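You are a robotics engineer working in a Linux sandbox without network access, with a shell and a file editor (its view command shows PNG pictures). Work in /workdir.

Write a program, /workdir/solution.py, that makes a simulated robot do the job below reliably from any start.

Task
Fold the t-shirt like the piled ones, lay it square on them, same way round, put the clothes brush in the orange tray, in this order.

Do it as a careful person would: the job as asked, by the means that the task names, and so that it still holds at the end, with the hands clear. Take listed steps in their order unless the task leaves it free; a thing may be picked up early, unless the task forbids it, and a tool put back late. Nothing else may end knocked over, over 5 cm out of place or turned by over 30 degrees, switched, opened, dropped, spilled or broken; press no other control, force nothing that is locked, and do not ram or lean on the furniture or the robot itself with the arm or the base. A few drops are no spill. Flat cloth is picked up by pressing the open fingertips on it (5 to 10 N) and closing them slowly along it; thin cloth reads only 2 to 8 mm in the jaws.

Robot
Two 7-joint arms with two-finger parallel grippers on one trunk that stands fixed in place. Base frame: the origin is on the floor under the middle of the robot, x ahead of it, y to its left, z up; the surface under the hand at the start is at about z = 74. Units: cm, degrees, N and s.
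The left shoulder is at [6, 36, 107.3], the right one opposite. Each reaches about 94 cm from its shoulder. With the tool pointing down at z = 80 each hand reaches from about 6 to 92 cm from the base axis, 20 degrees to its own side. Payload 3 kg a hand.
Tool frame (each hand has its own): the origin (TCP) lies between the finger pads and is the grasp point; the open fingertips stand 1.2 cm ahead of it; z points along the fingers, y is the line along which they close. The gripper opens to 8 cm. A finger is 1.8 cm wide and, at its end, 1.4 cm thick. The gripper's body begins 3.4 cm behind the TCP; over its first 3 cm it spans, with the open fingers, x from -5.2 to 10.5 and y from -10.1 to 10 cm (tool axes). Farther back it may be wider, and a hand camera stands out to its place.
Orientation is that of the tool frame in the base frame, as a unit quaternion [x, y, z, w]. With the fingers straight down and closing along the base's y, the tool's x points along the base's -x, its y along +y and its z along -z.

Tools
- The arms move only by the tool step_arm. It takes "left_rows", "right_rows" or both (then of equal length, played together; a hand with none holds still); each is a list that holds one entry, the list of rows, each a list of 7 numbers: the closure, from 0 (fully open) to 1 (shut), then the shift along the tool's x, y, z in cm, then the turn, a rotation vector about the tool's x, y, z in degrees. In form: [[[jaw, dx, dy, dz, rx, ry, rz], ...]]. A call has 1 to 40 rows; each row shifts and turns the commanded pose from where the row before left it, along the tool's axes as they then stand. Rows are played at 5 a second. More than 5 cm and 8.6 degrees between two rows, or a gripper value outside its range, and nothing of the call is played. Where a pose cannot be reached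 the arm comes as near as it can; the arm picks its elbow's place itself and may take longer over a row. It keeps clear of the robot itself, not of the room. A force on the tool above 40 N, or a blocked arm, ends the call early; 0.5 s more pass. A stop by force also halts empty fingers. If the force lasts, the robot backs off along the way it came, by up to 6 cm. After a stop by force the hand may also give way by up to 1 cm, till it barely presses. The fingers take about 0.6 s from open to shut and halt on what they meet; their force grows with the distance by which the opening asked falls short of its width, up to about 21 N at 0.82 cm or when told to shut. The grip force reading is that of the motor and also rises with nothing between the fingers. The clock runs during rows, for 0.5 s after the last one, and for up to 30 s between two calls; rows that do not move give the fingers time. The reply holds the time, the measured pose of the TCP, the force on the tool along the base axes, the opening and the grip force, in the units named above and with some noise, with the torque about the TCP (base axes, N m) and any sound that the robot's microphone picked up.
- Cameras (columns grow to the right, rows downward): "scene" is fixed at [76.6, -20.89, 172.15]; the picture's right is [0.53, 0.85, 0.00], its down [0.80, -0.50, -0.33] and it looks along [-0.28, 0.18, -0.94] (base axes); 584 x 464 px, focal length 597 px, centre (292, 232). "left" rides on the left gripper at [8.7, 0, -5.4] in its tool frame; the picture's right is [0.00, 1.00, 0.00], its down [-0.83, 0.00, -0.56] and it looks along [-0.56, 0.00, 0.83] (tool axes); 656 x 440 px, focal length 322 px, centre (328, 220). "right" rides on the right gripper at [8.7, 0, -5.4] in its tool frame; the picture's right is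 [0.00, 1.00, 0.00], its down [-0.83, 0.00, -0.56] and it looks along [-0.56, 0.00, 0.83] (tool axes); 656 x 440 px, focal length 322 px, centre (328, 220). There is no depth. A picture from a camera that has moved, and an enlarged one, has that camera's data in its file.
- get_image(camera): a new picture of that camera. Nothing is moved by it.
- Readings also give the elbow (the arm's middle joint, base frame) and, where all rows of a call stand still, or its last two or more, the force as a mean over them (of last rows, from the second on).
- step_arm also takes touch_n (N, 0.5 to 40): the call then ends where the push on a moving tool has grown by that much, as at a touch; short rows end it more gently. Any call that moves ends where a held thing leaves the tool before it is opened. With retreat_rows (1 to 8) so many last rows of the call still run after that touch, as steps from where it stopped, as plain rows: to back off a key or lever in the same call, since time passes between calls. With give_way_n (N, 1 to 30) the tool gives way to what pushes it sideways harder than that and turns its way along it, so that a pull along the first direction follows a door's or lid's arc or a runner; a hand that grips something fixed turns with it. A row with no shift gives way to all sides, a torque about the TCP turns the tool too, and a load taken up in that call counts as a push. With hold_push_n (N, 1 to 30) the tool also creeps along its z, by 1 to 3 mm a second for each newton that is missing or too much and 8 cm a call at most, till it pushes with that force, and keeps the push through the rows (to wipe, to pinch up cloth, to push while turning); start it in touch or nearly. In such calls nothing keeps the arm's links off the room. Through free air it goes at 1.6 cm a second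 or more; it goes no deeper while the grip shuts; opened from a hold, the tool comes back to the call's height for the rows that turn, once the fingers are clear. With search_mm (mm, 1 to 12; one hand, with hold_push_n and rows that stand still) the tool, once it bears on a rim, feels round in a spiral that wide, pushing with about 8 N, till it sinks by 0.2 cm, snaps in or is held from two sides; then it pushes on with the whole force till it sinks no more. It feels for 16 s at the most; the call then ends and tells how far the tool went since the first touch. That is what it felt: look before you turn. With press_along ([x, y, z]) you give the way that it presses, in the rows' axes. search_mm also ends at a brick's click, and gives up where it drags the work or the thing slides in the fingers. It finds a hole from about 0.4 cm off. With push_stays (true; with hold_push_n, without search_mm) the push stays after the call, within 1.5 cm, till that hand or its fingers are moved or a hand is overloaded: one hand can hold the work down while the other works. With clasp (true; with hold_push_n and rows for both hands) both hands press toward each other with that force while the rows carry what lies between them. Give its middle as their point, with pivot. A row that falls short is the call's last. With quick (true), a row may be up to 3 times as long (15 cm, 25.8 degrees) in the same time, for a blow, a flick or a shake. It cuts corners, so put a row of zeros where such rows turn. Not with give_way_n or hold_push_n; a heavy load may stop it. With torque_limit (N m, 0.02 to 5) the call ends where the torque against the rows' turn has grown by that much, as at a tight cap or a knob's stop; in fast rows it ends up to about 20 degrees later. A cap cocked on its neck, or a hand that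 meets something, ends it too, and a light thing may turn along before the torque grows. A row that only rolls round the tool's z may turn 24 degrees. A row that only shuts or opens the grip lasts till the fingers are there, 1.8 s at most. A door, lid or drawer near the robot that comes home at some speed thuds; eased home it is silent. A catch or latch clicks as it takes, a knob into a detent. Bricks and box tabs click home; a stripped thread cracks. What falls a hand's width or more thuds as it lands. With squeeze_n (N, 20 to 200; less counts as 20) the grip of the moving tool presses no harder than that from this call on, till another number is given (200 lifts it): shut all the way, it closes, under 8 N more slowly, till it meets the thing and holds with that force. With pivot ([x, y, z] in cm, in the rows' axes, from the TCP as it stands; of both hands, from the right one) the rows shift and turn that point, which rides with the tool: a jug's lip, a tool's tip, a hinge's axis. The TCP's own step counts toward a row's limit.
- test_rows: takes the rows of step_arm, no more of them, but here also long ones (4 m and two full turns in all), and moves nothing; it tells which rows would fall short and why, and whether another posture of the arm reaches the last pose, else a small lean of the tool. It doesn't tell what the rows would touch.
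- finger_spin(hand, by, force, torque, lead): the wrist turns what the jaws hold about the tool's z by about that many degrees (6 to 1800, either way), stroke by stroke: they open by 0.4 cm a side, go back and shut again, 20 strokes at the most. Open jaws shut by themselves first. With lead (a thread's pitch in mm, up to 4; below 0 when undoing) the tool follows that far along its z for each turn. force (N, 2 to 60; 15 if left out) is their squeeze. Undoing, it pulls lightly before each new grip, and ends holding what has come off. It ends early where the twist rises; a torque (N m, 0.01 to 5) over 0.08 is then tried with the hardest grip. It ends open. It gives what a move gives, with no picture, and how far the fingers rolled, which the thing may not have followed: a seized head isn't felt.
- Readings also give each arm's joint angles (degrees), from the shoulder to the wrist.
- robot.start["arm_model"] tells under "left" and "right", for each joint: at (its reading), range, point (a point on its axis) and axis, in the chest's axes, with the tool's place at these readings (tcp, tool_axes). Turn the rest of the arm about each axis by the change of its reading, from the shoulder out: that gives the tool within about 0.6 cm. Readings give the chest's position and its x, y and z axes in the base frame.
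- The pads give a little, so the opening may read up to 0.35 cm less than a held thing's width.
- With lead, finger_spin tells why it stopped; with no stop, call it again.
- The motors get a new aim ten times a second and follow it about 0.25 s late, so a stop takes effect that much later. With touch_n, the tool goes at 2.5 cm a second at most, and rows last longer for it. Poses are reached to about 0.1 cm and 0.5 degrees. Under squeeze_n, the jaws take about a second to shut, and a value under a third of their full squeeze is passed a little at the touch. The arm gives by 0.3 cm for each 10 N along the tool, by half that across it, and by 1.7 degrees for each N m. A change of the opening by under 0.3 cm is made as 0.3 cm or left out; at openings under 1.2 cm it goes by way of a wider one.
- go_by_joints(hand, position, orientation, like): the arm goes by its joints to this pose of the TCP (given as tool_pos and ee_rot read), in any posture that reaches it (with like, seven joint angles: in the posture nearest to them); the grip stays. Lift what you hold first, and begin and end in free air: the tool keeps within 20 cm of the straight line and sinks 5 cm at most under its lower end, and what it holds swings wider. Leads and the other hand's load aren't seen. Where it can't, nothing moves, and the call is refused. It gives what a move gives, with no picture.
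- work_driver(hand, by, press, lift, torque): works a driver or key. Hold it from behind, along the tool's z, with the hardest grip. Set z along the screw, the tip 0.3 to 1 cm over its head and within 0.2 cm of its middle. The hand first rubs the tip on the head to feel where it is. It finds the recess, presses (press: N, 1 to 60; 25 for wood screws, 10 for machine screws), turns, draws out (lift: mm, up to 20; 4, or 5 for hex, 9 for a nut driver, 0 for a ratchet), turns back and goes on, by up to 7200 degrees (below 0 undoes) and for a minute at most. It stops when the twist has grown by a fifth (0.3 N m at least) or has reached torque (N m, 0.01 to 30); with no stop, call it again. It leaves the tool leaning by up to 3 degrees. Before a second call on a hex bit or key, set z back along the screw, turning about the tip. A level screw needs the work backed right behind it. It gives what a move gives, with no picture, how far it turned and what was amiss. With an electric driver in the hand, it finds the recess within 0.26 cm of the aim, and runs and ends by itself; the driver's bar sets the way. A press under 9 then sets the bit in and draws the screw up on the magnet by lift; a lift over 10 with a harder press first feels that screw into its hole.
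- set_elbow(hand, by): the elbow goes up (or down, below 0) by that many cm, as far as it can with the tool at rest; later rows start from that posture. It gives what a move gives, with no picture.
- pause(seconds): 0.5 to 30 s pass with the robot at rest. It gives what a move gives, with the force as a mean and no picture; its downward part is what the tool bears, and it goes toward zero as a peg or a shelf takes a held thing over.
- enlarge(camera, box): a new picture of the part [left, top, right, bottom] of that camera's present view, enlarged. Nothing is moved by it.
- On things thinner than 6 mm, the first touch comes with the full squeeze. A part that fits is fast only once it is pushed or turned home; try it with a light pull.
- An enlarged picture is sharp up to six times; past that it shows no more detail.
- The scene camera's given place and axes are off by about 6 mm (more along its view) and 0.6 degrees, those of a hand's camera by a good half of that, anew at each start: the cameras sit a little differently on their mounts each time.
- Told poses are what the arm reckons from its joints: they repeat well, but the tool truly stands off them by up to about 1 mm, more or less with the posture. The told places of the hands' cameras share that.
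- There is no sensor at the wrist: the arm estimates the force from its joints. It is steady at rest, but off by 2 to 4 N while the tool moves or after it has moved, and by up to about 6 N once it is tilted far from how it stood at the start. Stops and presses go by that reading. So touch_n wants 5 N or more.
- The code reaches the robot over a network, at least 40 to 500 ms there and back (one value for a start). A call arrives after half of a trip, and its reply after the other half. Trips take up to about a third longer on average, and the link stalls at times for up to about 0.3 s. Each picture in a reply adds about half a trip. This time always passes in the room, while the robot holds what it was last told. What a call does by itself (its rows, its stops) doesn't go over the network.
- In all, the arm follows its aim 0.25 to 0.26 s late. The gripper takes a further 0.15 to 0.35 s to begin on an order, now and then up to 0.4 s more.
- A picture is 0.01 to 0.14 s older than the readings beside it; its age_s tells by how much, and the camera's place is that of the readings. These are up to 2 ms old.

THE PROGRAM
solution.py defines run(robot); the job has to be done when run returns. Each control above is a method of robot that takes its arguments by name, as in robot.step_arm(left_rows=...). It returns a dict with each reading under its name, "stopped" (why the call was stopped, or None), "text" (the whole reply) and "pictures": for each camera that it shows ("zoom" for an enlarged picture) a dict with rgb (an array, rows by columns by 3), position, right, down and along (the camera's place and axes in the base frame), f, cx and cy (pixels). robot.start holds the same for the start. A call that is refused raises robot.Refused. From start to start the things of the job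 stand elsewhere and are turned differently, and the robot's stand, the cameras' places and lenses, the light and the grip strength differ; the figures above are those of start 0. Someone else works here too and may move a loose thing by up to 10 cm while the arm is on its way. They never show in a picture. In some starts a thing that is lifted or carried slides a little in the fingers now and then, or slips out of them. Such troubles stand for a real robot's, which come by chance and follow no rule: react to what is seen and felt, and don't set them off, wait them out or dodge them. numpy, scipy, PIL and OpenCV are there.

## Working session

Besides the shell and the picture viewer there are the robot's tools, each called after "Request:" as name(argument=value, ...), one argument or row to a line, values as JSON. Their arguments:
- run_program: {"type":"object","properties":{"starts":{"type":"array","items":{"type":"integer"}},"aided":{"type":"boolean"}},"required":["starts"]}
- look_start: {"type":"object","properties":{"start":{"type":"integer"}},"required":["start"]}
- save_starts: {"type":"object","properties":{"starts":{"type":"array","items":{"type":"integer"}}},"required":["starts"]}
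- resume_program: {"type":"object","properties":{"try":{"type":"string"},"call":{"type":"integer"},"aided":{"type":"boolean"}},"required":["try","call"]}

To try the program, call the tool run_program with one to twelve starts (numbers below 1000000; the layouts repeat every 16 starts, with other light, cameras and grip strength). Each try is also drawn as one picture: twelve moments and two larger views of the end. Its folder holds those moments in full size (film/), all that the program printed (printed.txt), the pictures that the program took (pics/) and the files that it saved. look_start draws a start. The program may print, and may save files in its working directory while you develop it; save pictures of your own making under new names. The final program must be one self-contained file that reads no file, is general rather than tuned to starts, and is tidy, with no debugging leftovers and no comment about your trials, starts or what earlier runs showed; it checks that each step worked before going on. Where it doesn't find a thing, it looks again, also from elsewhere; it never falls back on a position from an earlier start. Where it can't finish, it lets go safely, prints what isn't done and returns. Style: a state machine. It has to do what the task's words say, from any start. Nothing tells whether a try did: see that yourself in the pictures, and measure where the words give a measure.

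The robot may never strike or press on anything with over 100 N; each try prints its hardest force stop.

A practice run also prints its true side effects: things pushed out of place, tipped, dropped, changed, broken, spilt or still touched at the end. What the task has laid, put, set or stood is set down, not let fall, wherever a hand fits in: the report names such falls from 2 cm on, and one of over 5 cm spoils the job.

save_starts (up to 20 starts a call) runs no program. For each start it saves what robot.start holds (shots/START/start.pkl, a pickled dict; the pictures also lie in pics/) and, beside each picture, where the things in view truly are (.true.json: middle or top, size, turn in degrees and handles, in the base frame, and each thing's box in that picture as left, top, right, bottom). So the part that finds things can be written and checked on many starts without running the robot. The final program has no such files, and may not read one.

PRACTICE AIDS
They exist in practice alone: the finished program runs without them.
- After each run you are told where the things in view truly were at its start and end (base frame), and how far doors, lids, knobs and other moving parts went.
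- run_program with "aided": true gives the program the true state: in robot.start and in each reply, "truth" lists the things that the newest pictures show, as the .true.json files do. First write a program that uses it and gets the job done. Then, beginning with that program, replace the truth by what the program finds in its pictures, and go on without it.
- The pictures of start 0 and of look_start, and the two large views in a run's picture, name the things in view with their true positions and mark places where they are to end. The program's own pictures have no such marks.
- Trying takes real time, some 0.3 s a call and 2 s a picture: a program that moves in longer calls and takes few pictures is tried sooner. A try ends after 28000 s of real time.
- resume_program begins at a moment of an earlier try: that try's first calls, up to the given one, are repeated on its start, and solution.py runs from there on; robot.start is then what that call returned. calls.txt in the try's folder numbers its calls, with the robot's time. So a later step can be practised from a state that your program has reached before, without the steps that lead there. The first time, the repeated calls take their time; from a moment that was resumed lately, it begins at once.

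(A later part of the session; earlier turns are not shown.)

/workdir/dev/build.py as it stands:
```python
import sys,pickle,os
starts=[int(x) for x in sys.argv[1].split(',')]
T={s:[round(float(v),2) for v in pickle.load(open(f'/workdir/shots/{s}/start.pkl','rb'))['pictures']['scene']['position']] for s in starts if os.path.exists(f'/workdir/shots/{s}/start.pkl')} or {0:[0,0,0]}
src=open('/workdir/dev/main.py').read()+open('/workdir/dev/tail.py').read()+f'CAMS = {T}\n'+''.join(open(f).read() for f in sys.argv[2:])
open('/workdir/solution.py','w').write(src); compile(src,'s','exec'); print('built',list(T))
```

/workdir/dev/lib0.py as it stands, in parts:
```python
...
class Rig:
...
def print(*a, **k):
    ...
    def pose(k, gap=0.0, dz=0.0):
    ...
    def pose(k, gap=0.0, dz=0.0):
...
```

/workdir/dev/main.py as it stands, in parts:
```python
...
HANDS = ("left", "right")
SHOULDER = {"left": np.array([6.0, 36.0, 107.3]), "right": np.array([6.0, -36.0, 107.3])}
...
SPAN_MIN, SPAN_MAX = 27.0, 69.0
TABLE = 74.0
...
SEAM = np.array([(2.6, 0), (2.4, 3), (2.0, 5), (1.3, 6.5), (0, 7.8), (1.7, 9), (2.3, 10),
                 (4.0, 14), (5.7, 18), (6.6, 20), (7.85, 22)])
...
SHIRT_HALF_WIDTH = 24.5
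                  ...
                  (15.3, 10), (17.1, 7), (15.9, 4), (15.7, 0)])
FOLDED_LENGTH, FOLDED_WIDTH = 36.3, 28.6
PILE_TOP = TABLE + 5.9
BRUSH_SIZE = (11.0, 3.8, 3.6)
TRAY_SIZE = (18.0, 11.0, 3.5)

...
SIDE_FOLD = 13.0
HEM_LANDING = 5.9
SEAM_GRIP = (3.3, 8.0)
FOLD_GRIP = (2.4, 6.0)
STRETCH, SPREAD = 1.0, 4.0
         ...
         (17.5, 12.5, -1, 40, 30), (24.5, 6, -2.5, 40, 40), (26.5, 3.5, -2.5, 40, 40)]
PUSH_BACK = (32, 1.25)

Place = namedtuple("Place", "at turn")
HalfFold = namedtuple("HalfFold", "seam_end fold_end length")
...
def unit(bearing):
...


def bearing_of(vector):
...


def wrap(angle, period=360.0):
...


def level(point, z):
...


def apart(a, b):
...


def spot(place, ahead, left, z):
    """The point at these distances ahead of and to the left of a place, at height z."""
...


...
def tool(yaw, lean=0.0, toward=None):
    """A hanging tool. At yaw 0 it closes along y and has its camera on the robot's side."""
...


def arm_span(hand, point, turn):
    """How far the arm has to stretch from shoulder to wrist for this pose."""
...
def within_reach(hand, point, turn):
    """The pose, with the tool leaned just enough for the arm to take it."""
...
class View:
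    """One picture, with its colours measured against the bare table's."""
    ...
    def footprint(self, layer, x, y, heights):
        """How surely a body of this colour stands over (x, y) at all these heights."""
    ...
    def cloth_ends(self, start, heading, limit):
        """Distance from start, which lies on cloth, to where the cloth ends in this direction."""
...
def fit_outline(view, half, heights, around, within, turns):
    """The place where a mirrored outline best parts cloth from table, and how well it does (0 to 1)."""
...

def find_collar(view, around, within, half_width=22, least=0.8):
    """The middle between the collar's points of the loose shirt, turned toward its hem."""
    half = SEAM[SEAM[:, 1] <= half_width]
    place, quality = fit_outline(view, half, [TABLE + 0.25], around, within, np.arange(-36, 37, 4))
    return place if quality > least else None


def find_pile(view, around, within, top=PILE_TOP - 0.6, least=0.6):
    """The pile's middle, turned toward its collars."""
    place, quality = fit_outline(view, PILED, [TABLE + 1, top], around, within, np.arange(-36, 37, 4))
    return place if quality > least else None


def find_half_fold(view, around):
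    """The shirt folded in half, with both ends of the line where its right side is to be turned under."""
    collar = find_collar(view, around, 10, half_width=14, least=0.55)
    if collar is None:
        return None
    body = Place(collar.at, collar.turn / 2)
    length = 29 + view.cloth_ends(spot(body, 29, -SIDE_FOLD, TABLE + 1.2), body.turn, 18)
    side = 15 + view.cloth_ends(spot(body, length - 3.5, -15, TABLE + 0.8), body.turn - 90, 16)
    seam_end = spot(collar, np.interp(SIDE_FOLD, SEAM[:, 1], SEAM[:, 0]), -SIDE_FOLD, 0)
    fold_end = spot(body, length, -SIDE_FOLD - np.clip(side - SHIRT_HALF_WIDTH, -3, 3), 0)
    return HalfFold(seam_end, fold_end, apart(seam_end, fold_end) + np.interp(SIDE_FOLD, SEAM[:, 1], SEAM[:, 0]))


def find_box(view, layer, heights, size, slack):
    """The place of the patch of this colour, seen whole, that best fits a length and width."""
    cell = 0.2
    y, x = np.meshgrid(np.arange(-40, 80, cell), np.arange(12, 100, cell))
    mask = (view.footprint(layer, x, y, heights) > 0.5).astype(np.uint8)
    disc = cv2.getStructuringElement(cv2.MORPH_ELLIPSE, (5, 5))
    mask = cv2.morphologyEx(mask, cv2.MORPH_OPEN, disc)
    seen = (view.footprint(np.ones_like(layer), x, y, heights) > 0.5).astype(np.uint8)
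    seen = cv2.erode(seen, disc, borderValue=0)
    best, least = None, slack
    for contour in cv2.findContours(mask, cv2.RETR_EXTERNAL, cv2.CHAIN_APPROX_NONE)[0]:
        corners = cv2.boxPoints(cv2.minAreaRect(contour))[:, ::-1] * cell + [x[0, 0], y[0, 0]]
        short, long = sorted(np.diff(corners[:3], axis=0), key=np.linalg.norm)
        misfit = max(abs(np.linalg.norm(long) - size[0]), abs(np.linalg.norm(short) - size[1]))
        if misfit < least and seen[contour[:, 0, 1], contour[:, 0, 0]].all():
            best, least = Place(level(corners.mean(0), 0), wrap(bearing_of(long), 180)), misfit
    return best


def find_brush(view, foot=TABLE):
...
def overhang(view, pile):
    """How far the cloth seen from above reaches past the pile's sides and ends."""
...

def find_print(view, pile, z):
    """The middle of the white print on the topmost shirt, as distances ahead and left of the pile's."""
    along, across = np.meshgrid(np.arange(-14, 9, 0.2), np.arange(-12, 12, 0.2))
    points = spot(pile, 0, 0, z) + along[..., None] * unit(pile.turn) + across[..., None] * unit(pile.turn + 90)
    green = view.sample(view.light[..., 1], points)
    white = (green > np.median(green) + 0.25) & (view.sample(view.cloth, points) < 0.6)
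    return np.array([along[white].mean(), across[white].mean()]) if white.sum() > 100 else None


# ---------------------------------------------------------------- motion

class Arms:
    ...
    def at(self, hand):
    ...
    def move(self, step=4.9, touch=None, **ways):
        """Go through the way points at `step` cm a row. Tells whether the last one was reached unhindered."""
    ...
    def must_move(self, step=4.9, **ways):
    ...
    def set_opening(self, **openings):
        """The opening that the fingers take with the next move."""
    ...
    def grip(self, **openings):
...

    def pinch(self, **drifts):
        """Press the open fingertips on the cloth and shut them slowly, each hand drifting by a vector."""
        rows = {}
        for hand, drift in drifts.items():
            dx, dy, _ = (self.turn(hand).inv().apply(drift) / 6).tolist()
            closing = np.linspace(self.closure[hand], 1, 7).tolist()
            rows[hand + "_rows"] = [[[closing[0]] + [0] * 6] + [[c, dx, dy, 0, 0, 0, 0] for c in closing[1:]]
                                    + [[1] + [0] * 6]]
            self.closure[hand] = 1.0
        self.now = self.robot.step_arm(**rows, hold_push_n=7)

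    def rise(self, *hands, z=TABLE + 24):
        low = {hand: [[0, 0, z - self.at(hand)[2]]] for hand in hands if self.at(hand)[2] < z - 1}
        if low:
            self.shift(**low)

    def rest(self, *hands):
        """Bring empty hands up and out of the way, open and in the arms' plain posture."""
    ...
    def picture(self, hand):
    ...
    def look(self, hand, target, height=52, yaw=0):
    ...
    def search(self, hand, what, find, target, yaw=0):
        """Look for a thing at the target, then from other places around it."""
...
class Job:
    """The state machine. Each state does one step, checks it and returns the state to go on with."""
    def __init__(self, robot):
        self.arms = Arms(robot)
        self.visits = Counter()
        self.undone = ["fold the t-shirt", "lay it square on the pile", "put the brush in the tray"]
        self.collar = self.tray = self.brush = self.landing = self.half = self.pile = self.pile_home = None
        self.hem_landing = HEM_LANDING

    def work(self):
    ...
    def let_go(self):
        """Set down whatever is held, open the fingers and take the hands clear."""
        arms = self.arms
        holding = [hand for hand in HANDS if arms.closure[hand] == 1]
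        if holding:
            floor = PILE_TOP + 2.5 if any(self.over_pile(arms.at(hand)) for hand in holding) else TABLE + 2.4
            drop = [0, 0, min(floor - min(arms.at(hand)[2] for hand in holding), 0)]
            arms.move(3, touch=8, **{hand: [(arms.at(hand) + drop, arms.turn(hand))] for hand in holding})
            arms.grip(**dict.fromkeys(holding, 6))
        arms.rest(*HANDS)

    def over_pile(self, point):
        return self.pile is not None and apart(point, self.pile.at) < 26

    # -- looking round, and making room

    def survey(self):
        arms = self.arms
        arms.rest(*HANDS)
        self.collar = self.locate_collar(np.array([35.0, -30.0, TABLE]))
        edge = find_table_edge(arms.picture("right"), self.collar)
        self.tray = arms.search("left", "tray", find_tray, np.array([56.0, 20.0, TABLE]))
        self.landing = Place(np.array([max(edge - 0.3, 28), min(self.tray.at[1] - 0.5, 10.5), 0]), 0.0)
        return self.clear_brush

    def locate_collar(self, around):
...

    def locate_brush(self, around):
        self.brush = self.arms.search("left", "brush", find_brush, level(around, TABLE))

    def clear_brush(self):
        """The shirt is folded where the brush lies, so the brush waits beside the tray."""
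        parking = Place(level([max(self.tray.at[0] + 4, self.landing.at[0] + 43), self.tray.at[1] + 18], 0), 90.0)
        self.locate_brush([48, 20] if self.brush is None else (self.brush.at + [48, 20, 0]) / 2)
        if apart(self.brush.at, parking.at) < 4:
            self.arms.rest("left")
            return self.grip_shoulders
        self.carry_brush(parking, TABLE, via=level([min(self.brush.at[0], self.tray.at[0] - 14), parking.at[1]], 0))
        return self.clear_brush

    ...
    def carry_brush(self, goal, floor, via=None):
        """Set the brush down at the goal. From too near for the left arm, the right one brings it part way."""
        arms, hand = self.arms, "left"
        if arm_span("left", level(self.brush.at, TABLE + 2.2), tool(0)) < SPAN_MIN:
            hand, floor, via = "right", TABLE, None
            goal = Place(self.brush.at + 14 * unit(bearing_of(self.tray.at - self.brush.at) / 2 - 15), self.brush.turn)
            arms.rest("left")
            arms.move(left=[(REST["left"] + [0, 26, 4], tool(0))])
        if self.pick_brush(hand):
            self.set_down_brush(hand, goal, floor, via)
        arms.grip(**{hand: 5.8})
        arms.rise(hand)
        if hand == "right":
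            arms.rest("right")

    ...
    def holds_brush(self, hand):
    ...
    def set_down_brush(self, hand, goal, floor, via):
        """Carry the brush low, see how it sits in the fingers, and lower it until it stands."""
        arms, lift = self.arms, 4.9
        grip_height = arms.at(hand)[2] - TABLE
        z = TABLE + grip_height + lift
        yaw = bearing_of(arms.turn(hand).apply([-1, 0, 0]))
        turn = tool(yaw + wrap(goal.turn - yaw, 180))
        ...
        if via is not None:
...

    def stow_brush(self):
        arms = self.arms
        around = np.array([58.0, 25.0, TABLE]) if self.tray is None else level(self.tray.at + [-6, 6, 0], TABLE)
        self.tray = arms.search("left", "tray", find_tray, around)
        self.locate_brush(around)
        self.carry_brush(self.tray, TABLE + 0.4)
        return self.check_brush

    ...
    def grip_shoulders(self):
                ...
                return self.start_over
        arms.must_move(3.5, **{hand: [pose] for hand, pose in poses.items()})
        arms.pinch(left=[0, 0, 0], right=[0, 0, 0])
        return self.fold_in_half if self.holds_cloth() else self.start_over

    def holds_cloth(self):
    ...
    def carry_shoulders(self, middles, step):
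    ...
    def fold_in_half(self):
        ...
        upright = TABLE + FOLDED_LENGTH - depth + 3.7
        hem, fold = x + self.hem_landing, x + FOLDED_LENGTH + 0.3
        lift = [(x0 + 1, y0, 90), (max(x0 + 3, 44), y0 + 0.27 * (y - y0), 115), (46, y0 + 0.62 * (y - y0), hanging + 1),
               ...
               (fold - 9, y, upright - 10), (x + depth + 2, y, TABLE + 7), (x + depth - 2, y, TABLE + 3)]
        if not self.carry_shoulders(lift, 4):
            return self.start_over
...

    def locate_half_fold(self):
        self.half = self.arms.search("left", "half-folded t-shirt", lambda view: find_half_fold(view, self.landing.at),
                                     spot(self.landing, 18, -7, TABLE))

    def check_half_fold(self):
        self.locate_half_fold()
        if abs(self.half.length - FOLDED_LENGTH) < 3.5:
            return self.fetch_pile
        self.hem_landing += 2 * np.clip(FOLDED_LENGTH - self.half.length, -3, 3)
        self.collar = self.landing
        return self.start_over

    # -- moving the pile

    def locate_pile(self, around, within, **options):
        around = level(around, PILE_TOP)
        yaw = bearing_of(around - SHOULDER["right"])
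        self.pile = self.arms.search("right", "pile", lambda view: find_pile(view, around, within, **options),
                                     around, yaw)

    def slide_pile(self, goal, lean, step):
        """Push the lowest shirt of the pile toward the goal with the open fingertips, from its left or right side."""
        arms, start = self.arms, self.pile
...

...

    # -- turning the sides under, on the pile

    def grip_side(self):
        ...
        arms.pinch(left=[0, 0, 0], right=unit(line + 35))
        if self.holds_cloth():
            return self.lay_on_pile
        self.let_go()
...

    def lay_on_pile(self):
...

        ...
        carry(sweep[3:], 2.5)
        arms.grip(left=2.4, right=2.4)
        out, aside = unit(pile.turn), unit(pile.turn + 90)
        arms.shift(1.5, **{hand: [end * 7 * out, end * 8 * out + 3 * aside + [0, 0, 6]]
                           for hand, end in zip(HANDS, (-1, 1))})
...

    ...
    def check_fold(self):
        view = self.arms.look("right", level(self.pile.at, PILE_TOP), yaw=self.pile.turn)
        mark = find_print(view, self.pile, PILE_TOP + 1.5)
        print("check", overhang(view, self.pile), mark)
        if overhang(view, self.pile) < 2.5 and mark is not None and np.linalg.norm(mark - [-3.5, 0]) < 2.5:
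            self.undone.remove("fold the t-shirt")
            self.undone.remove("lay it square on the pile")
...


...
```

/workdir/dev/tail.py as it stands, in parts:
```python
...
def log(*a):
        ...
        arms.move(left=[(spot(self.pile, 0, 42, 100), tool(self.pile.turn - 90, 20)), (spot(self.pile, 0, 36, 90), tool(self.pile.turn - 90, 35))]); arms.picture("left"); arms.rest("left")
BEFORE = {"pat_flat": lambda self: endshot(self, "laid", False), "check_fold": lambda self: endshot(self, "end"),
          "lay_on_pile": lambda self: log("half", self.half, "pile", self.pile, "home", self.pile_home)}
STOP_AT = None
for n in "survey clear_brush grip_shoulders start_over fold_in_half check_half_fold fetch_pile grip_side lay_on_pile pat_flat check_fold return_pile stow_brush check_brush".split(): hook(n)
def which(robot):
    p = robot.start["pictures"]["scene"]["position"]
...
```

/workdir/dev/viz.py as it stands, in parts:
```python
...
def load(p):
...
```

```bash
cd /workdir/dev; cp main.py main_v2.py; python3 - <<'E'
s=open('main.py').read()
def rep(a,b):
    global s
    assert s.count(a)==1,(s.count(a),a)
    s=s.replace(a,b)
def between(a,b,new):
    global s
    i=s.index(a); j=s.index(b,i)
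    s=s[:i]+new+s[j:]

rep('''FOLDED_LENGTH, FOLDED_WIDTH = 36.3, 28.6
''','''FOLDED_LENGTH, FOLDED_WIDTH = 36.3, 28.6
PILE_LENGTH = 37.2
PRINT_DEPTH = 22.5
''')
rep('''HEM_LANDING = 5.9
SEAM_GRIP = (3.3, 8.0)
''','''HEM_LANDING, HEM_DRAG = 5.5, 15.0
SEAM_GRIP = (4.0, 8.0)
''')
rep('PUSH_BACK = (32, 1.25)\n','STATION_TURN, STATION_X = -2.0, 56.0\n')

between('def find_collar(','def find_pile(','''def find_collar(view, around, within):
    """The middle between the collar's points of the loose shirt, turned toward its hem."""
    place, quality = fit_outline(view, SEAM, [TABLE + 0.25], around, within, np.arange(-36, 37, 4))
    return place if quality > 0.8 else None


''')
between('def find_half_fold(','def find_box(','''def find_print(view, around):
    """The middle of the white print on the chest of a shirt that lies about here."""
    x, y = np.meshgrid(around[0] + np.arange(-18, 18, 0.2), around[1] + np.arange(-18, 18, 0.2))
    green, cloth = (view.footprint(layer, x, y, [around[2]]) for layer in (view.light[..., 1], view.cloth))
    if (cloth > 0.6).mean() < 0.2:
        return None
    shirt = cv2.morphologyEx((cloth > 0.6).astype(np.uint8), cv2.MORPH_CLOSE, np.ones((15, 15)))
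    white = np.clip(green - np.median(green[cloth > 0.6]) - 0.2, 0, 0.3) * (cloth < 0.8)
    white *= cv2.erode(shirt, np.ones((7, 7)))
    middle = around
    for _ in range(6):
        weight = white * (np.hypot(x - middle[0], y - middle[1]) < 9)
        if weight.sum() < 25:
            return None
        middle = np.array([np.average(x, weights=weight), np.average(y, weights=weight), 0])
    return middle


def find_half_fold(view, around):
    """The shirt folded in half, with both ends of the line where its right side is to be turned under."""
    mark = find_print(view, level(around + [PRINT_DEPTH, 0, 0], TABLE + 0.9))
    if mark is None:
        return None
    collar = Place(mark - [PRINT_DEPTH, 0, 0], 0.0)
    seam = np.interp(SIDE_FOLD, SEAM[:, 1], SEAM[:, 0])
    length = 29 + view.cloth_ends(spot(collar, 29, -SIDE_FOLD, TABLE + 1.2), 0, 18)
    side = 15 + view.cloth_ends(spot(collar, length - 3.5, -15, TABLE + 0.8), -90, 16)
    seam_end = spot(collar, seam, -SIDE_FOLD, 0)
    fold_end = spot(collar, length, -SIDE_FOLD - np.clip(side - SHIRT_HALF_WIDTH, -3, 3), 0)
    return HalfFold(seam_end, fold_end, apart(seam_end, fold_end) + seam)


''')
between('def find_print(view, pile, z):','# ---------------------------------------------------------------- motion','')

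between('    def pinch(self, **drifts):','    def rise(self','''    def lower(self, **poses):
        """Bring the fingertips down to these poses, slowly at the last."""
        self.must_move(3, **{hand: [(level(point, TABLE + 3.4), turn)] for hand, (point, turn) in poses.items()})
        self.move(0.5, **{hand: [pose] for hand, pose in poses.items()})

    def pinch(self, drifts, **options):
        """Shut the fingertips slowly along the cloth that they press on, each hand drifting by a vector."""
        rows = {}
        for hand, drift in drifts.items():
            shift = (self.turn(hand).inv().apply(drift) / 8).tolist()
            closing = np.linspace(self.closure[hand], 1, 9).tolist()
            rows[hand + "_rows"] = [[[closing[0]] + [0] * 6] + [[c, *shift, 0, 0, 0] for c in closing[1:]]
                                    + [[1] + [0] * 6]]
            self.closure[hand] = 1.0
        self.now = self.robot.step_arm(**rows, **options)

''')
rep('''        self.hem_landing = HEM_LANDING
''','')
rep('''        arms.must_move(3.5, **{hand: [pose] for hand, pose in poses.items()})
        arms.pinch(left=[0, 0, 0], right=[0, 0, 0])
''','''        arms.lower(**poses)
        arms.pinch(dict.fromkeys(HANDS, np.zeros(3)), hold_push_n=7)
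''')
between('        hem, fold = x + self.hem_landing','        if not self.carry_shoulders(lift','''        hem, fold = x + HEM_LANDING, x + FOLDED_LENGTH + 0.3
        lift = [(x0 + 1, y0, 90), (max(x0 + 3, 44), y0 + 0.27 * (y - y0), 115), (46, y0 + 0.62 * (y - y0), hanging + 2),
                (hem + 3, y, hanging + 5), (hem - 8, y, hanging + 5)]
        lay = [(hem - 6, y, hanging + 1), (hem + 3, y, hanging - 4), (hem + HEM_DRAG, y, hanging - 7.5),
               (fold + 2, y, upright), (fold, y, upright - 3), (fold - 9, y, upright - 10),
               (x + depth + 2, y, TABLE + 7), (x + depth - 2, y, TABLE + 3)]
''')
between('    def locate_half_fold(self):','    # -- moving the pile','''    def locate_half_fold(self):
        self.half = self.arms.search("left", "half-folded t-shirt", lambda view: find_half_fold(view, self.landing.at),
                                     spot(self.landing, 18, -7, TABLE))

    def check_half_fold(self):
        self.locate_half_fold()
        if abs(self.half.length - FOLDED_LENGTH) < 6:
            return self.fetch_pile
        self.collar = self.landing
        return self.start_over

''')
between('    def slide_pile(self','    # -- turning the sides under','''    def push_pile(self, toward, distance, swing):
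        """Push the lowest shirt with the open fingertips, along an arc that leaves square to a side or an end.

        `toward` is the direction in the pile's own frame and `swing` the turn that the pile is to make on the way.
        """
        arms, laden = self.arms, "fold the t-shirt" not in self.undone or self.laid
        lean, step = (32, 1.25) if laden else (15, 2.0)
        depth = (FOLDED_WIDTH if toward % 180 else PILE_LENGTH) / 2
        lever = np.clip(-400 * math.radians(swing) / distance, -7, 7)
        start = Place(self.pile.at, self.pile.turn + toward)

        def along_arc(share):
            return Place(start.at + share * distance * unit(start.turn + share * swing / 2), start.turn + share * swing)

        def contact(share, gap=0.0, height=1.7):
            place = along_arc(share)
            yaw = place.turn + (180 if toward == -90 else 0)
            nearer = math.copysign(1, (SHOULDER["right"] - place.at) @ unit(place.turn + 90))
            choices = [(by, lever) for by in range(lean, -9, -1)] + [(-8, lever + nearer * k) for k in range(1, 9)]
            for by, left in choices:
                tip = 0.9 * math.cos(math.radians(by)) + 1.2 * math.sin(math.radians(max(by, 0)))
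                point, turn = spot(place, -depth - tip - gap, left, TABLE + height), tool(yaw, by, place.turn)
                if arm_span("right", level(point, TABLE + 1.7), turn) < SPAN_MAX + 1.8:
                    break
            return point, turn

        arms.rise("right")
        arms.must_move(right=[(arms.at("right"), tool(start.turn / 2 if toward == 180 else 0)),
                              contact(0, 1.8, 22), contact(0, 1.8, 9)])
        if arms.move(2, touch=12, right=[contact(0, 1.8)]):
            way = [contact(share) for share in np.linspace(0, 1, 9)]
            for _ in range(4):
                way = [pose for pose in way if (pose[0] - arms.at("right")) @ unit(start.turn + swing / 2) > 0]
                if not way or arms.move(step, right=way):
                    break
            self.pile_home = self.pile_home or self.pile
            self.pile = Place(along_arc(1).at, self.pile.turn + swing)
        away = -unit(start.turn + swing)
        arms.shift(right=[2.5 * away + [0, 0, 0.5], 4 * away + [0, 0, 14]])
        arms.rest("right")

    def fetch_pile(self):
        """Slide the pile to where both arms reach over it, just clear of the shirt's sleeve."""
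        if self.pile is None:
            self.locate_pile([54, -76], 20)
        else:
            self.locate_pile(self.pile.at, 22)
        x, y, _ = self.pile.at
        sideways, swing = self.landing.at[1] - 45.5 - y, STATION_TURN - self.pile.turn
        if sideways > 2:
            self.push_pile(90, sideways, swing)
        elif x > STATION_X:
            self.push_pile(180, x - STATION_X + 2.5, np.clip(swing, -4, 4))
        elif sideways < -3.5 or abs(swing) > 7:
            self.push_pile(-90, 12 - sideways, swing / 2)
        else:
            self.arms.rest("right")
            return self.grip_side
        return self.fetch_pile

    def return_pile(self):
        task = "put the pile back in its place"
        if task not in self.undone:
            self.undone.append(task)
        self.locate_pile(self.pile.at, 22, top=PILE_TOP + 1.2, least=0.4)
        miss, swing = self.pile_home.at - self.pile.at, self.pile_home.turn - self.pile.turn
        ahead, left = miss @ unit(self.pile.turn + swing / 2), miss @ unit(self.pile.turn + swing / 2 + 90)
        if abs(left) > 2:
            self.push_pile(math.copysign(90, left), abs(left), swing)
        elif ahead > 2 or ahead < -3.5:
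            self.push_pile(0 if ahead > 0 else 180, abs(ahead), 0)
        else:
            self.undone.remove(task)
            self.arms.rest("right")
            return self.stow_brush
        return self.return_pile

''')
rep('''        arms, laden = self.arms, "fold the t-shirt" not in self.undone or self.laid
        lean, step = (32, 1.25) if laden else (15, 2.0)
''','''        arms = self.arms
        lean, step = (32, 1.25) if self.laid or toward == -90 else (15, 2.0)
''')
rep('''self.pile = self.pile_home = None
''','''self.pile = self.pile_home = None
        self.laid = False
''')
between('        self.locate_half_fold()\n        line = bearing_of(self.half.fold_end','        if self.holds_cloth():\n            return self.lay_on_pile','''        self.locate_half_fold()
        line = bearing_of(self.half.fold_end - self.half.seam_end)
        inward = line + 38
        goal = level(self.half.seam_end + SEAM_GRIP[0] * unit(line), TABLE + 0.4)
        view = arms.picture("left")
        edge = max(view.cloth_ends(goal + a * unit(inward + 90), inward + 180, 9) for a in (-0.9, 0, 0.9))
        drift = np.clip(edge + 0.7 - SEAM_GRIP[1] / 2, 1, 4) * unit(inward)
        poses = {"left": (level(self.half.fold_end - FOLD_GRIP[0] * unit(line), TABLE + 1.2), tool(line - 245, 3, line + 205)),
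                 "right": (level(goal - drift, TABLE + 1.25), tool(inward - 90, 3, inward))}
        arms.set_opening(left=FOLD_GRIP[1], right=SEAM_GRIP[1])
        arms.must_move(left=[(np.array([55, 25, 105]), tool(-90)), (np.array([64, 15, 100]), tool(-235)),
                             (level(poses["left"][0], 88), poses["left"][1])],
                       right=[(np.array([46, -32, 104]), tool(-20)), (np.array([45, -25, 100]), tool(-45)),
                              (level(poses["right"][0], 88), poses["right"][1])])
        arms.lower(**poses)
        arms.pinch({"left": np.zeros(3), "right": drift})
''')
rep('''        arms.grip(left=2.4, right=2.4)
''','''        arms.grip(left=2.4, right=2.4)
        self.laid = True
''')
between('        mark = find_print(view, self.pile, PILE_TOP + 1.5)','            self.undone.remove("fold the t-shirt")','''        due = spot(self.pile, -4.9, 0, PILE_TOP + 1.5)
        mark = find_print(view, due)
        print("check", round(overhang(view, self.pile), 1), None if mark is None else (mark - due)[:2].round(1))
        if overhang(view, self.pile) < 2.5 and mark is not None and apart(mark, due) < 2.5:
''')
# brush
between('        arms, lift = self.arms, 4.9','    def stow_brush','''        arms = self.arms
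        grip_height, start = arms.at(hand)[2] - TABLE, arms.at(hand)
        yaw = bearing_of(arms.turn(hand).apply([-1, 0, 0]))
        spin = wrap(goal.turn - yaw, 180)
        corners = np.array([start, *([] if via is None else [via]), goal.at])[:, :2] @ [1, 1j]
        run_up = np.r_[0, np.cumsum(np.abs(np.diff(corners)))]
        shares = np.linspace(0, 1, 2 + int(run_up[-1] / 3.4))
        points = [np.array([p.real, p.imag, 0]) for p in np.interp(shares * run_up[-1], run_up, corners)]
        near = [abs(point[0] - self.tray.at[0]) < 14 and abs(point[1] - self.tray.at[1]) < 16.5 for point in points]
        lifts = [4.6 if any(near[max(k - 1, 0):k + 2]) else 1.5 for k in range(len(points))]
        way = [within_reach(hand, level(point, TABLE + grip_height + lift), tool(yaw + spin * min(2 * share, 1)))
               for point, lift, share in zip(points, lifts, shares)]
        if arms.move(3.5, **{hand: way}) and self.holds_brush(hand):
            held = find_brush(arms.picture(hand), TABLE + lifts[-1])
            slid = 0 if held is None else np.clip((held.at - goal.at) @ unit(goal.turn), -4, 4)
            if abs(slid) > 1:
                arms.shift(**{hand: [-slid * unit(goal.turn)]})
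        if self.holds_brush(hand):
            down = level(arms.at(hand), floor + grip_height - 0.15), arms.turn(hand)
            arms.move(1, touch=7, **{hand: [down]})
        self.brush = Place(level(arms.at(hand), 0), goal.turn)

''')
rep('''        self.locate_brush([48, 20] if self.brush is None else (self.brush.at + [48, 20, 0]) / 2)
''','''        self.locate_brush([48, 20] if self.brush is None else self.brush.at)
''')
rep('''            goal = Place(self.brush.at + 14 * unit(bearing_of(self.tray.at - self.brush.at) / 2 - 15), self.brush.turn)
''','''            goal = Place(level([44, self.brush.at[1] - 4], 0), self.brush.turn)
''')
open('main.py','w').write(s)
E
grep -n "self.brush.at + 14" main_v2.py; cat btest.py | head -30; python3 - <<'E'
import json,glob
for s in range(16):
    d=json.load(open(glob.glob(f'/workdir/shots/{s}/pics/*scene*.true.json')[0]))
    L=d if isinstance(d,list) else d.get('things',d)
    print(s,[(t['name'][:6],t.get('centre',[0,0])[:2],t.get('yaw')) for t in L if t['name'] in('clothes brush','orange tray')])
E
```

```text
483:            goal = Place(self.brush.at + 14 * unit(bearing_of(self.tray.at - self.brush.at) / 2 - 15), self.brush.turn)
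from viz import *
import main as M, collections
res=collections.defaultdict(list)
for f in sorted(glob.glob('/workdir/runs/04*/snap_*brush*.pkl')+glob.glob('/workdir/runs/04*/snap_*survey_left.pkl')):
    if '042_start12' in f and int(f.split('snap_')[1][:2])>48: continue
    p=load(f); v=M.View(p)
    for nm,key,fn in (('brush','brush',lambda: M.find_brush(v,74.4 if 'check' in f else 74)),('tray','orange tray',lambda: M.find_tray(v))):
        b=[t for t in (p.get('truth') or []) if key in t['name']]
        if b and b[0]['centre'][2]>77: continue
        if nm=='tray' and 'clear' in f or nm=='brush' and 'survey' in f: continue
        r=fn()
        if r is None:
            if b: print(nm,'miss',f[14:],b[0]['centre'],b[0].get('tilt'))
        elif b:
            e=r.at[:2]-b[0]['centre'][:2]; a=M.wrap(r.turn-b[0]['yaw'],180); res[nm].append([*e,a])
            if np.hypot(*e)>0.9 or abs(a)>4: print(nm,'off',f[14:],e.round(1),round(a),b[0].get('tilt'))
        elif nm=='brush': print(nm,'false',f[14:],r.at)
for k,v in res.items(): print(k,len(v),np.mean(v,0).round(2),np.std(v,0).round(2))
0 [('clothe', [58.6, 3.2], 172.0), ('orange', [77.0, 10.0], -90.0)]
1 [('clothe', [41.1, 28.7], 164.0), ('orange', [62.0, 25.0], -90.0)]
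2 [('clothe', [63.0, 28.0], -25.0)]
3 [('clothe', [47.3, 12.5], -86.0), ('orange', [77.0, 15.0], -90.0)]
4 [('clothe', [48.0, 19.1], 22.0), ('orange', [72.0, 20.0], -90.0)]
5 [('clothe', [55.6, 33.0], 79.0), ('orange', [67.0, 25.0], -90.0)]
6 [('clothe', [46.6, 9.2], -176.0), ('orange', [72.0, 15.0], -90.0)]
7 [('clothe', [60.7, 17.6], -176.0), ('orange', [77.0, 20.0], -90.0)]
8 [('clothe', [41.2, 13.8], -49.0), ('orange', [72.0, 15.0], -90.0)]
9 [('clothe', [55.2, 24.8], 75.0), ('orange', [72.0, 25.0], -90.0)]
10 [('clothe', [53.4, 28.4], 71.0), ('orange', [67.0, 30.0], -90.0)]
11 [('clothe', [38.0, 24.7], 9.0), ('orange', [62.0, 20.0], -90.0)]
12 [('clothe', [38.6, 11.5], -23.0), ('orange', [67.0, 10.0], -90.0)]
13 [('clothe', [28.9, 25.3], -168.0), ('orange', [62.0, 30.0], -90.0)]
14 [('clothe', [47.9, 17.1], -75.0), ('orange', [77.0, 20.0], -90.0)]
15 [('clothe', [56.6, 5.9], -3.0), ('orange', [77.0, 15.0], -90.0)]
```

```bash
cd /workdir/dev; python3 - <<'E'
s=open('main.py').read()
def rep(a,b):
    global s
    assert s.count(a)==1,(s.count(a),a)
    s=s.replace(a,b)
rep("< 14 and abs(point[1] - self.tray.at[1]) < 16.5","< 12 and abs(point[1] - self.tray.at[1]) < 15.5")
rep("level([44, self.brush.at[1] - 4], 0)","level([44, self.brush.at[1]], 0)")
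rep('''        around = np.array([58.0, 25.0, TABLE]) if self.tray is None else level(self.tray.at + [-6, 6, 0], TABLE)
        self.tray = arms.search("left", "tray", find_tray, around)
        self.locate_brush(around)
''','''        self.locate_tray()
        self.locate_brush()
''')
rep('''    def stow_brush(self):
        arms = self.arms
''','''    def stow_brush(self):
''')
rep('''        self.tray = arms.search("left", "tray", find_tray, np.array([56.0, 20.0, TABLE]))
''','''        self.locate_tray()
''')
rep('''    def locate_brush(self, around):
        self.brush = self.arms.search("left", "brush", find_brush, level(around, TABLE))
''','''    def locate_tray(self):
        around = [56, 20] if self.tray is None else self.tray.at
        self.tray = self.arms.search("left", "tray", find_tray, level(around, TABLE))

    def locate_brush(self):
        around = [48, 20] if self.brush is None else self.brush.at
        self.brush = self.arms.search("left", "brush", find_brush, level(around, TABLE))
''')
rep("        self.locate_brush([48, 20] if self.brush is None else self.brush.at)\n","        self.locate_brush()\n")
open('main.py','w').write(s)
t=open('tail.py').read()
t=t.replace('''BEFORE = {''','''def backshot(self):
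    if self.laid and self.visits["stow_brush"] == 1:
        self.arms.robot.state = "back"; self.arms.look("right", level(self.pile.at, PILE_TOP), yaw=bearing_of(self.pile.at - SHOULDER["right"])); self.arms.rest("right")
        log("final", self.pile.at[:2].round(1).tolist(), round(self.pile.turn, 1), "home", self.pile_home.at[:2].round(1).tolist(), round(self.pile_home.turn, 1))
BEFORE = {"stow_brush": backshot, ''')
t=t.replace('''lambda self: log("half", self.half, "pile", self.pile, "home", self.pile_home)''','''lambda self: log("half", round(self.half.length, 1), "pile", self.pile.at[:2].round(1).tolist(), round(self.pile.turn, 1))''')
t=t.replace('''def which(robot):''','''_push = Job.push_pile
def push_logged(self, *a):
    log("push from", self.pile.at[:2].round(1).tolist(), round(self.pile.turn, 1), np.round(a, 1).tolist()); _push(self, *a)
Job.push_pile = push_logged
def which(robot):''')
open('tail.py','w').write(t)
E
cat > htest.py <<'E'
from viz import *
import main as M
fs=sorted(glob.glob('/workdir/runs/044*/snap_*half_left.pkl'))[::2]+sorted(glob.glob('/workdir/runs/042*/snap_*half_fold_left.pkl'))
for f in fs:
    p=load(f); t=[t for t in p['truth'] if t['name']=='purple t-shirt'][0]; v=M.View(p); n=np.array(t['neck'])
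    h=M.find_half_fold(v,np.array([n[0]-3+4,13.,0])); print(f[14:26],n[:2],h.seam_end[:2].round(1),h.fold_end[:2].round(1),round(h.length,1))
for f in sorted(glob.glob('/workdir/runs/042*/snap_*check_fold_right.pkl')):
    p=load(f); print(f[14:26],M.find_print(M.View(p),np.array([51,-35,81.4])))
E
python3 htest.py; echo "" > v.py; cd ..; python3 dev/build.py 0,1,2,3,5,7,12,13
```

```text
044_start0/s [41.7  9.1] [39.5 -3.3] [70.4 -3.5] 34.5
044_start1/s [31. 10.] [31.5 -1.8] [63.1 -1.3] 35.2
044_start12/ [30.4 10.5] [31.5 -3. ] [62.9 -3.5] 35.0
044_start14/ [37.  10.1] [37.6 -2.7] [71.4 -3.2] 37.4
044_start2/s [36.9 10.6] [37.9 -1.7] [70.9 -1.5] 36.5
044_start3/s [37.6 10.6] [38.2 -2.5] [69.3 -3. ] 34.6
044_start4/s [32.1  9. ] [33.4 -3.4] [65.6 -3.8] 35.8
044_start5/s [30.5 11.7] [31.4 -0.9] [64.7 -1.2] 36.8
044_start7/s [38.1  9.9] [38.8 -2.1] [69.7 -2. ] 34.5
044_start8/s [32.2 11.8] [32.9 -1.6] [66.4 -1.8] 37.1
044_start9/s [31.9  9.6] [33.5 -2.3] [64.7 -2.3] 34.8
042_start0/s [38.   9.2] [38.6 -3.3] [69.  -3.5] 33.9
042_start1/s [31.3 10.1] [31.1 -1.6] [61.7 -0.9] 34.2
042_start11/ [31.2  9.6] [30.7 -1.9] [60.5 -2. ] 33.3
042_start12/ [30.9  9.8] [31.5 -3.3] [62.8 -3.5] 34.9
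042_start5/s [30.6 10.6] [31.3 -1.8] [63.4 -1.5] 35.7
042_start7/s [37.7 10.9] [38.3 -2. ] [67.7 -0.8] 33.0
042_start9/s [33.1 10. ] [33.5 -2.2] [64.3 -2.3] 34.4
042_start0/s [ 52.44576814 -34.19099412   0.        ]
042_start1/s [ 50.24876743 -33.8246165    0.        ]
042_start12/ [ 48.70881627 -37.44316424   0.        ]
042_start5/s [ 51.23828338 -35.57226001   0.        ]
built [0, 1, 2, 3, 5, 7, 12, 13]
```

Request:
run_program(
  starts=[0,1,2,3,5,7,12,13],
  aided=true,
)

```text
start 0: the program ran to its end; ended at 367 s after 165 calls; force stops 1, the hardest at 40 N; side effects: none; picture: runs/047_start0/film.png
truly, at the start (base frame, cm): purple t-shirt middle [63.6, -33.6, 75.1], its own corners (two of the hem, then the upper outer ends) [[61.9, -19.8, 77.4], [93.6, -29.3, 74.2], [54.4, -3.1, 74.1], [64.2, -67.0, 74.1]], the middle of its top edge [42.0, -39.3, 74.2], 53% lying open; clothes brush middle [58.6, 3.2, 75.8], turned 172.0 degrees; crew tray top [77.0, 10.0, 74.4], turned -90.0 degrees; orange tray middle [77.0, 10.0, 75.7], turned -90.0 degrees
truly, at the end (base frame, cm): purple t-shirt middle [55.3, -84.6, 80.9], its own corners (two of the hem, then the upper outer ends) [[71.0, -74.9, 80.0], [67.0, -85.0, 80.0], [56.0, -83.9, 80.0], [63.4, -85.7, 81.1]], the middle of its top edge [73.0, -83.0, 80.0], 29% lying open; clothes brush middle [77.3, 10.1, 76.2], turned 90.0 degrees; crew tray top [77.0, 10.0, 74.4], turned -90.0 degrees
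check 2.5 [-1.   0.2]
Trouble in return_pile: too many attempts
Not done: fold the t-shirt; lay it square on the pile; put the pile back in its place

start 1: the program ran to its end; ended at 255 s after 126 calls; force stops 0; side effects: none; picture: runs/047_start1/film.png
truly, at the start (base frame, cm): purple t-shirt middle [48.0, -17.5, 75.1], its own corners (two of the hem, then the upper outer ends) [[46.2, -3.7, 77.4], [77.9, -13.1, 74.2], [38.7, 12.9, 74.1], [48.8, -50.9, 74.1]], the middle of its top edge [26.4, -23.4, 74.2], 53% lying open; clothes brush middle [41.1, 28.7, 75.8], turned 164.0 degrees; crew tray top [62.0, 25.0, 74.4], turned -90.0 degrees; orange tray middle [62.0, 25.0, 75.7], turned -90.0 degrees
truly, at the end (base frame, cm): purple t-shirt middle [46.8, -72.6, 81.0], its own corners (two of the hem, then the upper outer ends) [[61.0, -62.7, 80.0], [58.3, -72.0, 80.0], [47.6, -73.7, 80.0], [54.3, -74.7, 81.3]], the middle of its top edge [64.6, -68.9, 80.0], 29% lying open; clothes brush middle [62.1, 25.4, 76.2], turned 89.0 degrees; crew tray top [62.0, 25.0, 74.4], turned -90.0 degrees; orange tray middle [62.0, 25.0, 75.7], turned -90.0 degrees; folded purple t-shirt middle [49.5, -71.7, 78.9], turned -77.0 degrees; folded purple t-shirt middle [49.4, -71.1, 76.9], turned -76.0 degrees; folded purple t-shirt middle [49.0, -71.8, 75.0], turned -78.0 degrees
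check 1.0 [0.2 1.3]
The job is done.

start 2: the program ran to its end; ended at 247 s after 107 calls; force stops 1, the hardest at 40 N; side effects: none; picture: runs/047_start2/film.png
truly, at the start (base frame, cm): purple t-shirt middle [61.8, -19.4, 75.1], its own corners (two of the hem, then the upper outer ends) [[60.0, -5.6, 77.4], [91.7, -15.1, 74.2], [52.6, 11.1, 74.1], [62.4, -52.8, 74.1]], the middle of its top edge [40.2, -25.2, 74.2], 53% lying open; clothes brush middle [63.0, 28.0, 75.8], turned -25.0 degrees; crew tray top [77.0, 25.0, 74.4], turned -90.0 degrees
truly, at the end (base frame, cm): purple t-shirt middle [53.8, 10.6, 74.7], its own corners (two of the hem, then the upper outer ends) [[39.2, -13.7, 74.2], [40.3, 32.7, 74.3], [53.7, 32.6, 74.9], [53.0, -11.5, 74.9]], the middle of its top edge [36.5, 11.0, 74.4], 49% lying open; clothes brush middle [76.6, 25.2, 76.2], turned -89.0 degrees; crew tray top [77.0, 25.0, 74.4], turned -90.0 degrees; folded purple t-shirt middle [58.4, -71.5, 78.9], turned -87.0 degrees; folded purple t-shirt middle [58.5, -70.9, 76.9], turned -86.0 degrees
Trouble in lay_on_pile: the t-shirt could not be carried to the pile
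Not done: fold the t-shirt; lay it square on the pile

start 3: the program ran to its end; ended at 284 s after 134 calls; force stops 1, the hardest at 40 N; side effects: none; picture: runs/047_start3/film.png
truly, at the start (base frame, cm): purple t-shirt middle [63.1, -28.2, 75.1], its own corners (two of the hem, then the upper outer ends) [[61.2, -14.4, 77.4], [93.0, -23.7, 74.2], [53.7, 2.2, 74.1], [64.0, -61.6, 74.1]], the middle of its top edge [41.5, -34.2, 74.2], 53% lying open; clothes brush middle [47.3, 12.5, 75.8], turned -86.0 degrees; crew tray top [77.0, 15.0, 74.4], turned -90.0 degrees; orange tray middle [77.0, 15.0, 75.7], turned -90.0 degrees
truly, at the end (base frame, cm): purple t-shirt middle [53.4, -79.7, 81.0], its own corners (two of the hem, then the upper outer ends) [[69.0, -75.9, 80.0], [64.2, -83.3, 80.0], [54.6, -80.9, 80.0], [59.9, -82.1, 82.0]], the middle of its top edge [71.7, -81.8, 80.0], 29% lying open; clothes brush middle [76.7, 15.1, 76.2], turned -90.0 degrees; crew tray top [77.0, 15.0, 74.4], turned -90.0 degrees
check 1.6 [-0.5  1. ]
The job is done.

start 5: the program ran to its end; ended at 256 s after 117 calls; force stops 1, the hardest at 40 N; side effects: none; picture: runs/047_start5/film.png
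truly, at the start (base frame, cm): purple t-shirt middle [51.8, -19.4, 75.1], its own corners (two of the hem, then the upper outer ends) [[50.1, -5.6, 77.4], [81.7, -15.1, 74.2], [42.6, 11.1, 74.1], [52.4, -52.8, 74.1]], the middle of its top edge [30.2, -25.2, 74.2], 53% lying open; clothes brush middle [55.6, 33.0, 75.8], turned 79.0 degrees; crew tray top [67.0, 25.0, 74.4], turned -90.0 degrees; orange tray middle [67.0, 25.0, 75.7], turned -90.0 degrees
truly, at the end (base frame, cm): purple t-shirt middle [44.0, -70.1, 81.2], its own corners (two of the hem, then the upper outer ends) [[55.2, -69.1, 80.2], [56.5, -71.6, 80.0], [48.1, -72.2, 80.0], [51.0, -72.8, 81.9]], the middle of its top edge [62.7, -71.5, 80.0], 29% lying open; clothes brush middle [66.9, 25.2, 76.2], turned 89.0 degrees; crew tray top [67.0, 25.0, 74.4], turned -90.0 degrees; orange tray middle [67.0, 25.0, 75.7], turned -90.0 degrees; folded purple t-shirt middle [45.9, -69.9, 78.9], turned -94.0 degrees; folded purple t-shirt middle [46.0, -69.3, 76.9], turned -92.0 degrees; folded purple t-shirt middle [45.5, -69.8, 75.0], turned -95.0 degrees
check 0.5 [ 2.1 -0.7]
The job is done.

start 7: the program ran to its end; ended at 358 s after 187 calls; force stops 1, the hardest at 40 N; side effects: none; picture: runs/047_start7/film.png
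truly, at the start (base frame, cm): purple t-shirt middle [61.8, -24.4, 75.1], its own corners (two of the hem, then the upper outer ends) [[60.1, -10.6, 77.4], [91.7, -20.1, 74.2], [52.6, 6.1, 74.1], [62.4, -57.8, 74.1]], the middle of its top edge [40.2, -30.2, 74.2], 53% lying open; clothes brush middle [60.7, 17.6, 75.8], turned -176.0 degrees; crew tray top [77.0, 20.0, 74.4], turned -90.0 degrees; orange tray middle [77.0, 20.0, 75.7], turned -90.0 degrees
truly, at the end (base frame, cm): purple t-shirt middle [58.8, -74.0, 80.9], its own corners (two of the hem, then the upper outer ends) [[74.9, -65.2, 80.0], [72.9, -76.4, 80.0], [61.3, -73.7, 80.0], [65.9, -76.5, 81.3]], the middle of its top edge [75.7, -72.9, 80.2], 28% lying open; clothes brush middle [77.5, 20.6, 76.2], turned -90.0 degrees; crew tray top [77.0, 20.0, 74.4], turned -90.0 degrees
check 2.8 [-5.5  0.9]
Not done: fold the t-shirt; lay it square on the pile

start 12: the program ran to its end; ended at 283 s after 127 calls; force stops 4, the hardest at 40 N; side effects: none; picture: runs/047_start12/film.png
truly, at the start (base frame, cm): purple t-shirt middle [51.8, -34.4, 75.1], its own corners (two of the hem, then the upper outer ends) [[50.1, -20.6, 77.4], [81.7, -30.1, 74.2], [42.6, -3.9, 74.1], [52.4, -67.8, 74.1]], the middle of its top edge [30.2, -40.2, 74.2], 53% lying open; clothes brush middle [38.6, 11.5, 75.8], turned -23.0 degrees; crew tray top [67.0, 10.0, 74.4], turned -90.0 degrees; orange tray middle [67.0, 10.0, 75.7], turned -90.0 degrees
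truly, at the end (base frame, cm): purple t-shirt middle [43.7, -88.6, 81.0], its own corners (two of the hem, then the upper outer ends) [[57.0, -83.8, 80.0], [53.7, -89.6, 80.0], [46.7, -89.3, 80.0], [49.2, -91.6, 82.6]], the middle of its top edge [63.0, -87.6, 80.0], 29% lying open; clothes brush middle [66.8, 9.5, 76.2], turned -90.0 degrees; crew tray top [67.0, 10.0, 74.4], turned -90.0 degrees
check 2.1 [-1.  -0.2]
The job is done.

start 13: the program ran to its end; ended at 315 s after 147 calls; force stops 0; side effects: none; picture: runs/047_start13/film.png
truly, at the start (base frame, cm): purple t-shirt middle [46.8, -14.4, 75.1], its own corners (two of the hem, then the upper outer ends) [[45.1, -0.6, 77.4], [76.7, -10.1, 74.2], [37.6, 16.1, 74.1], [47.4, -47.8, 74.1]], the middle of its top edge [25.2, -20.2, 74.2], 53% lying open; clothes brush middle [28.9, 25.3, 75.8], turned -168.0 degrees; crew tray top [62.0, 30.0, 74.4], turned -90.0 degrees; orange tray middle [62.0, 30.0, 75.7], turned -90.0 degrees
truly, at the end (base frame, cm): purple t-shirt middle [40.1, -67.6, 81.0], its own corners (two of the hem, then the upper outer ends) [[56.5, -66.3, 80.0], [52.2, -72.7, 80.0], [41.8, -69.3, 80.0], [45.3, -72.1, 82.0]], the middle of its top edge [57.2, -72.6, 80.0], 29% lying open; clothes brush middle [61.9, 29.9, 76.2], turned -90.0 degrees; crew tray top [62.0, 30.0, 74.4], turned -90.0 degrees; orange tray middle [62.0, 30.0, 75.7], turned -90.0 degrees; folded purple t-shirt middle [42.3, -68.1, 78.9], turned -105.0 degrees; folded purple t-shirt middle [42.5, -67.6, 76.9], turned -104.0 degrees; folded purple t-shirt middle [42.0, -67.8, 75.0], turned -106.0 degrees
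check 0.4 [ 0.5 -0.1]
The job is done.
```

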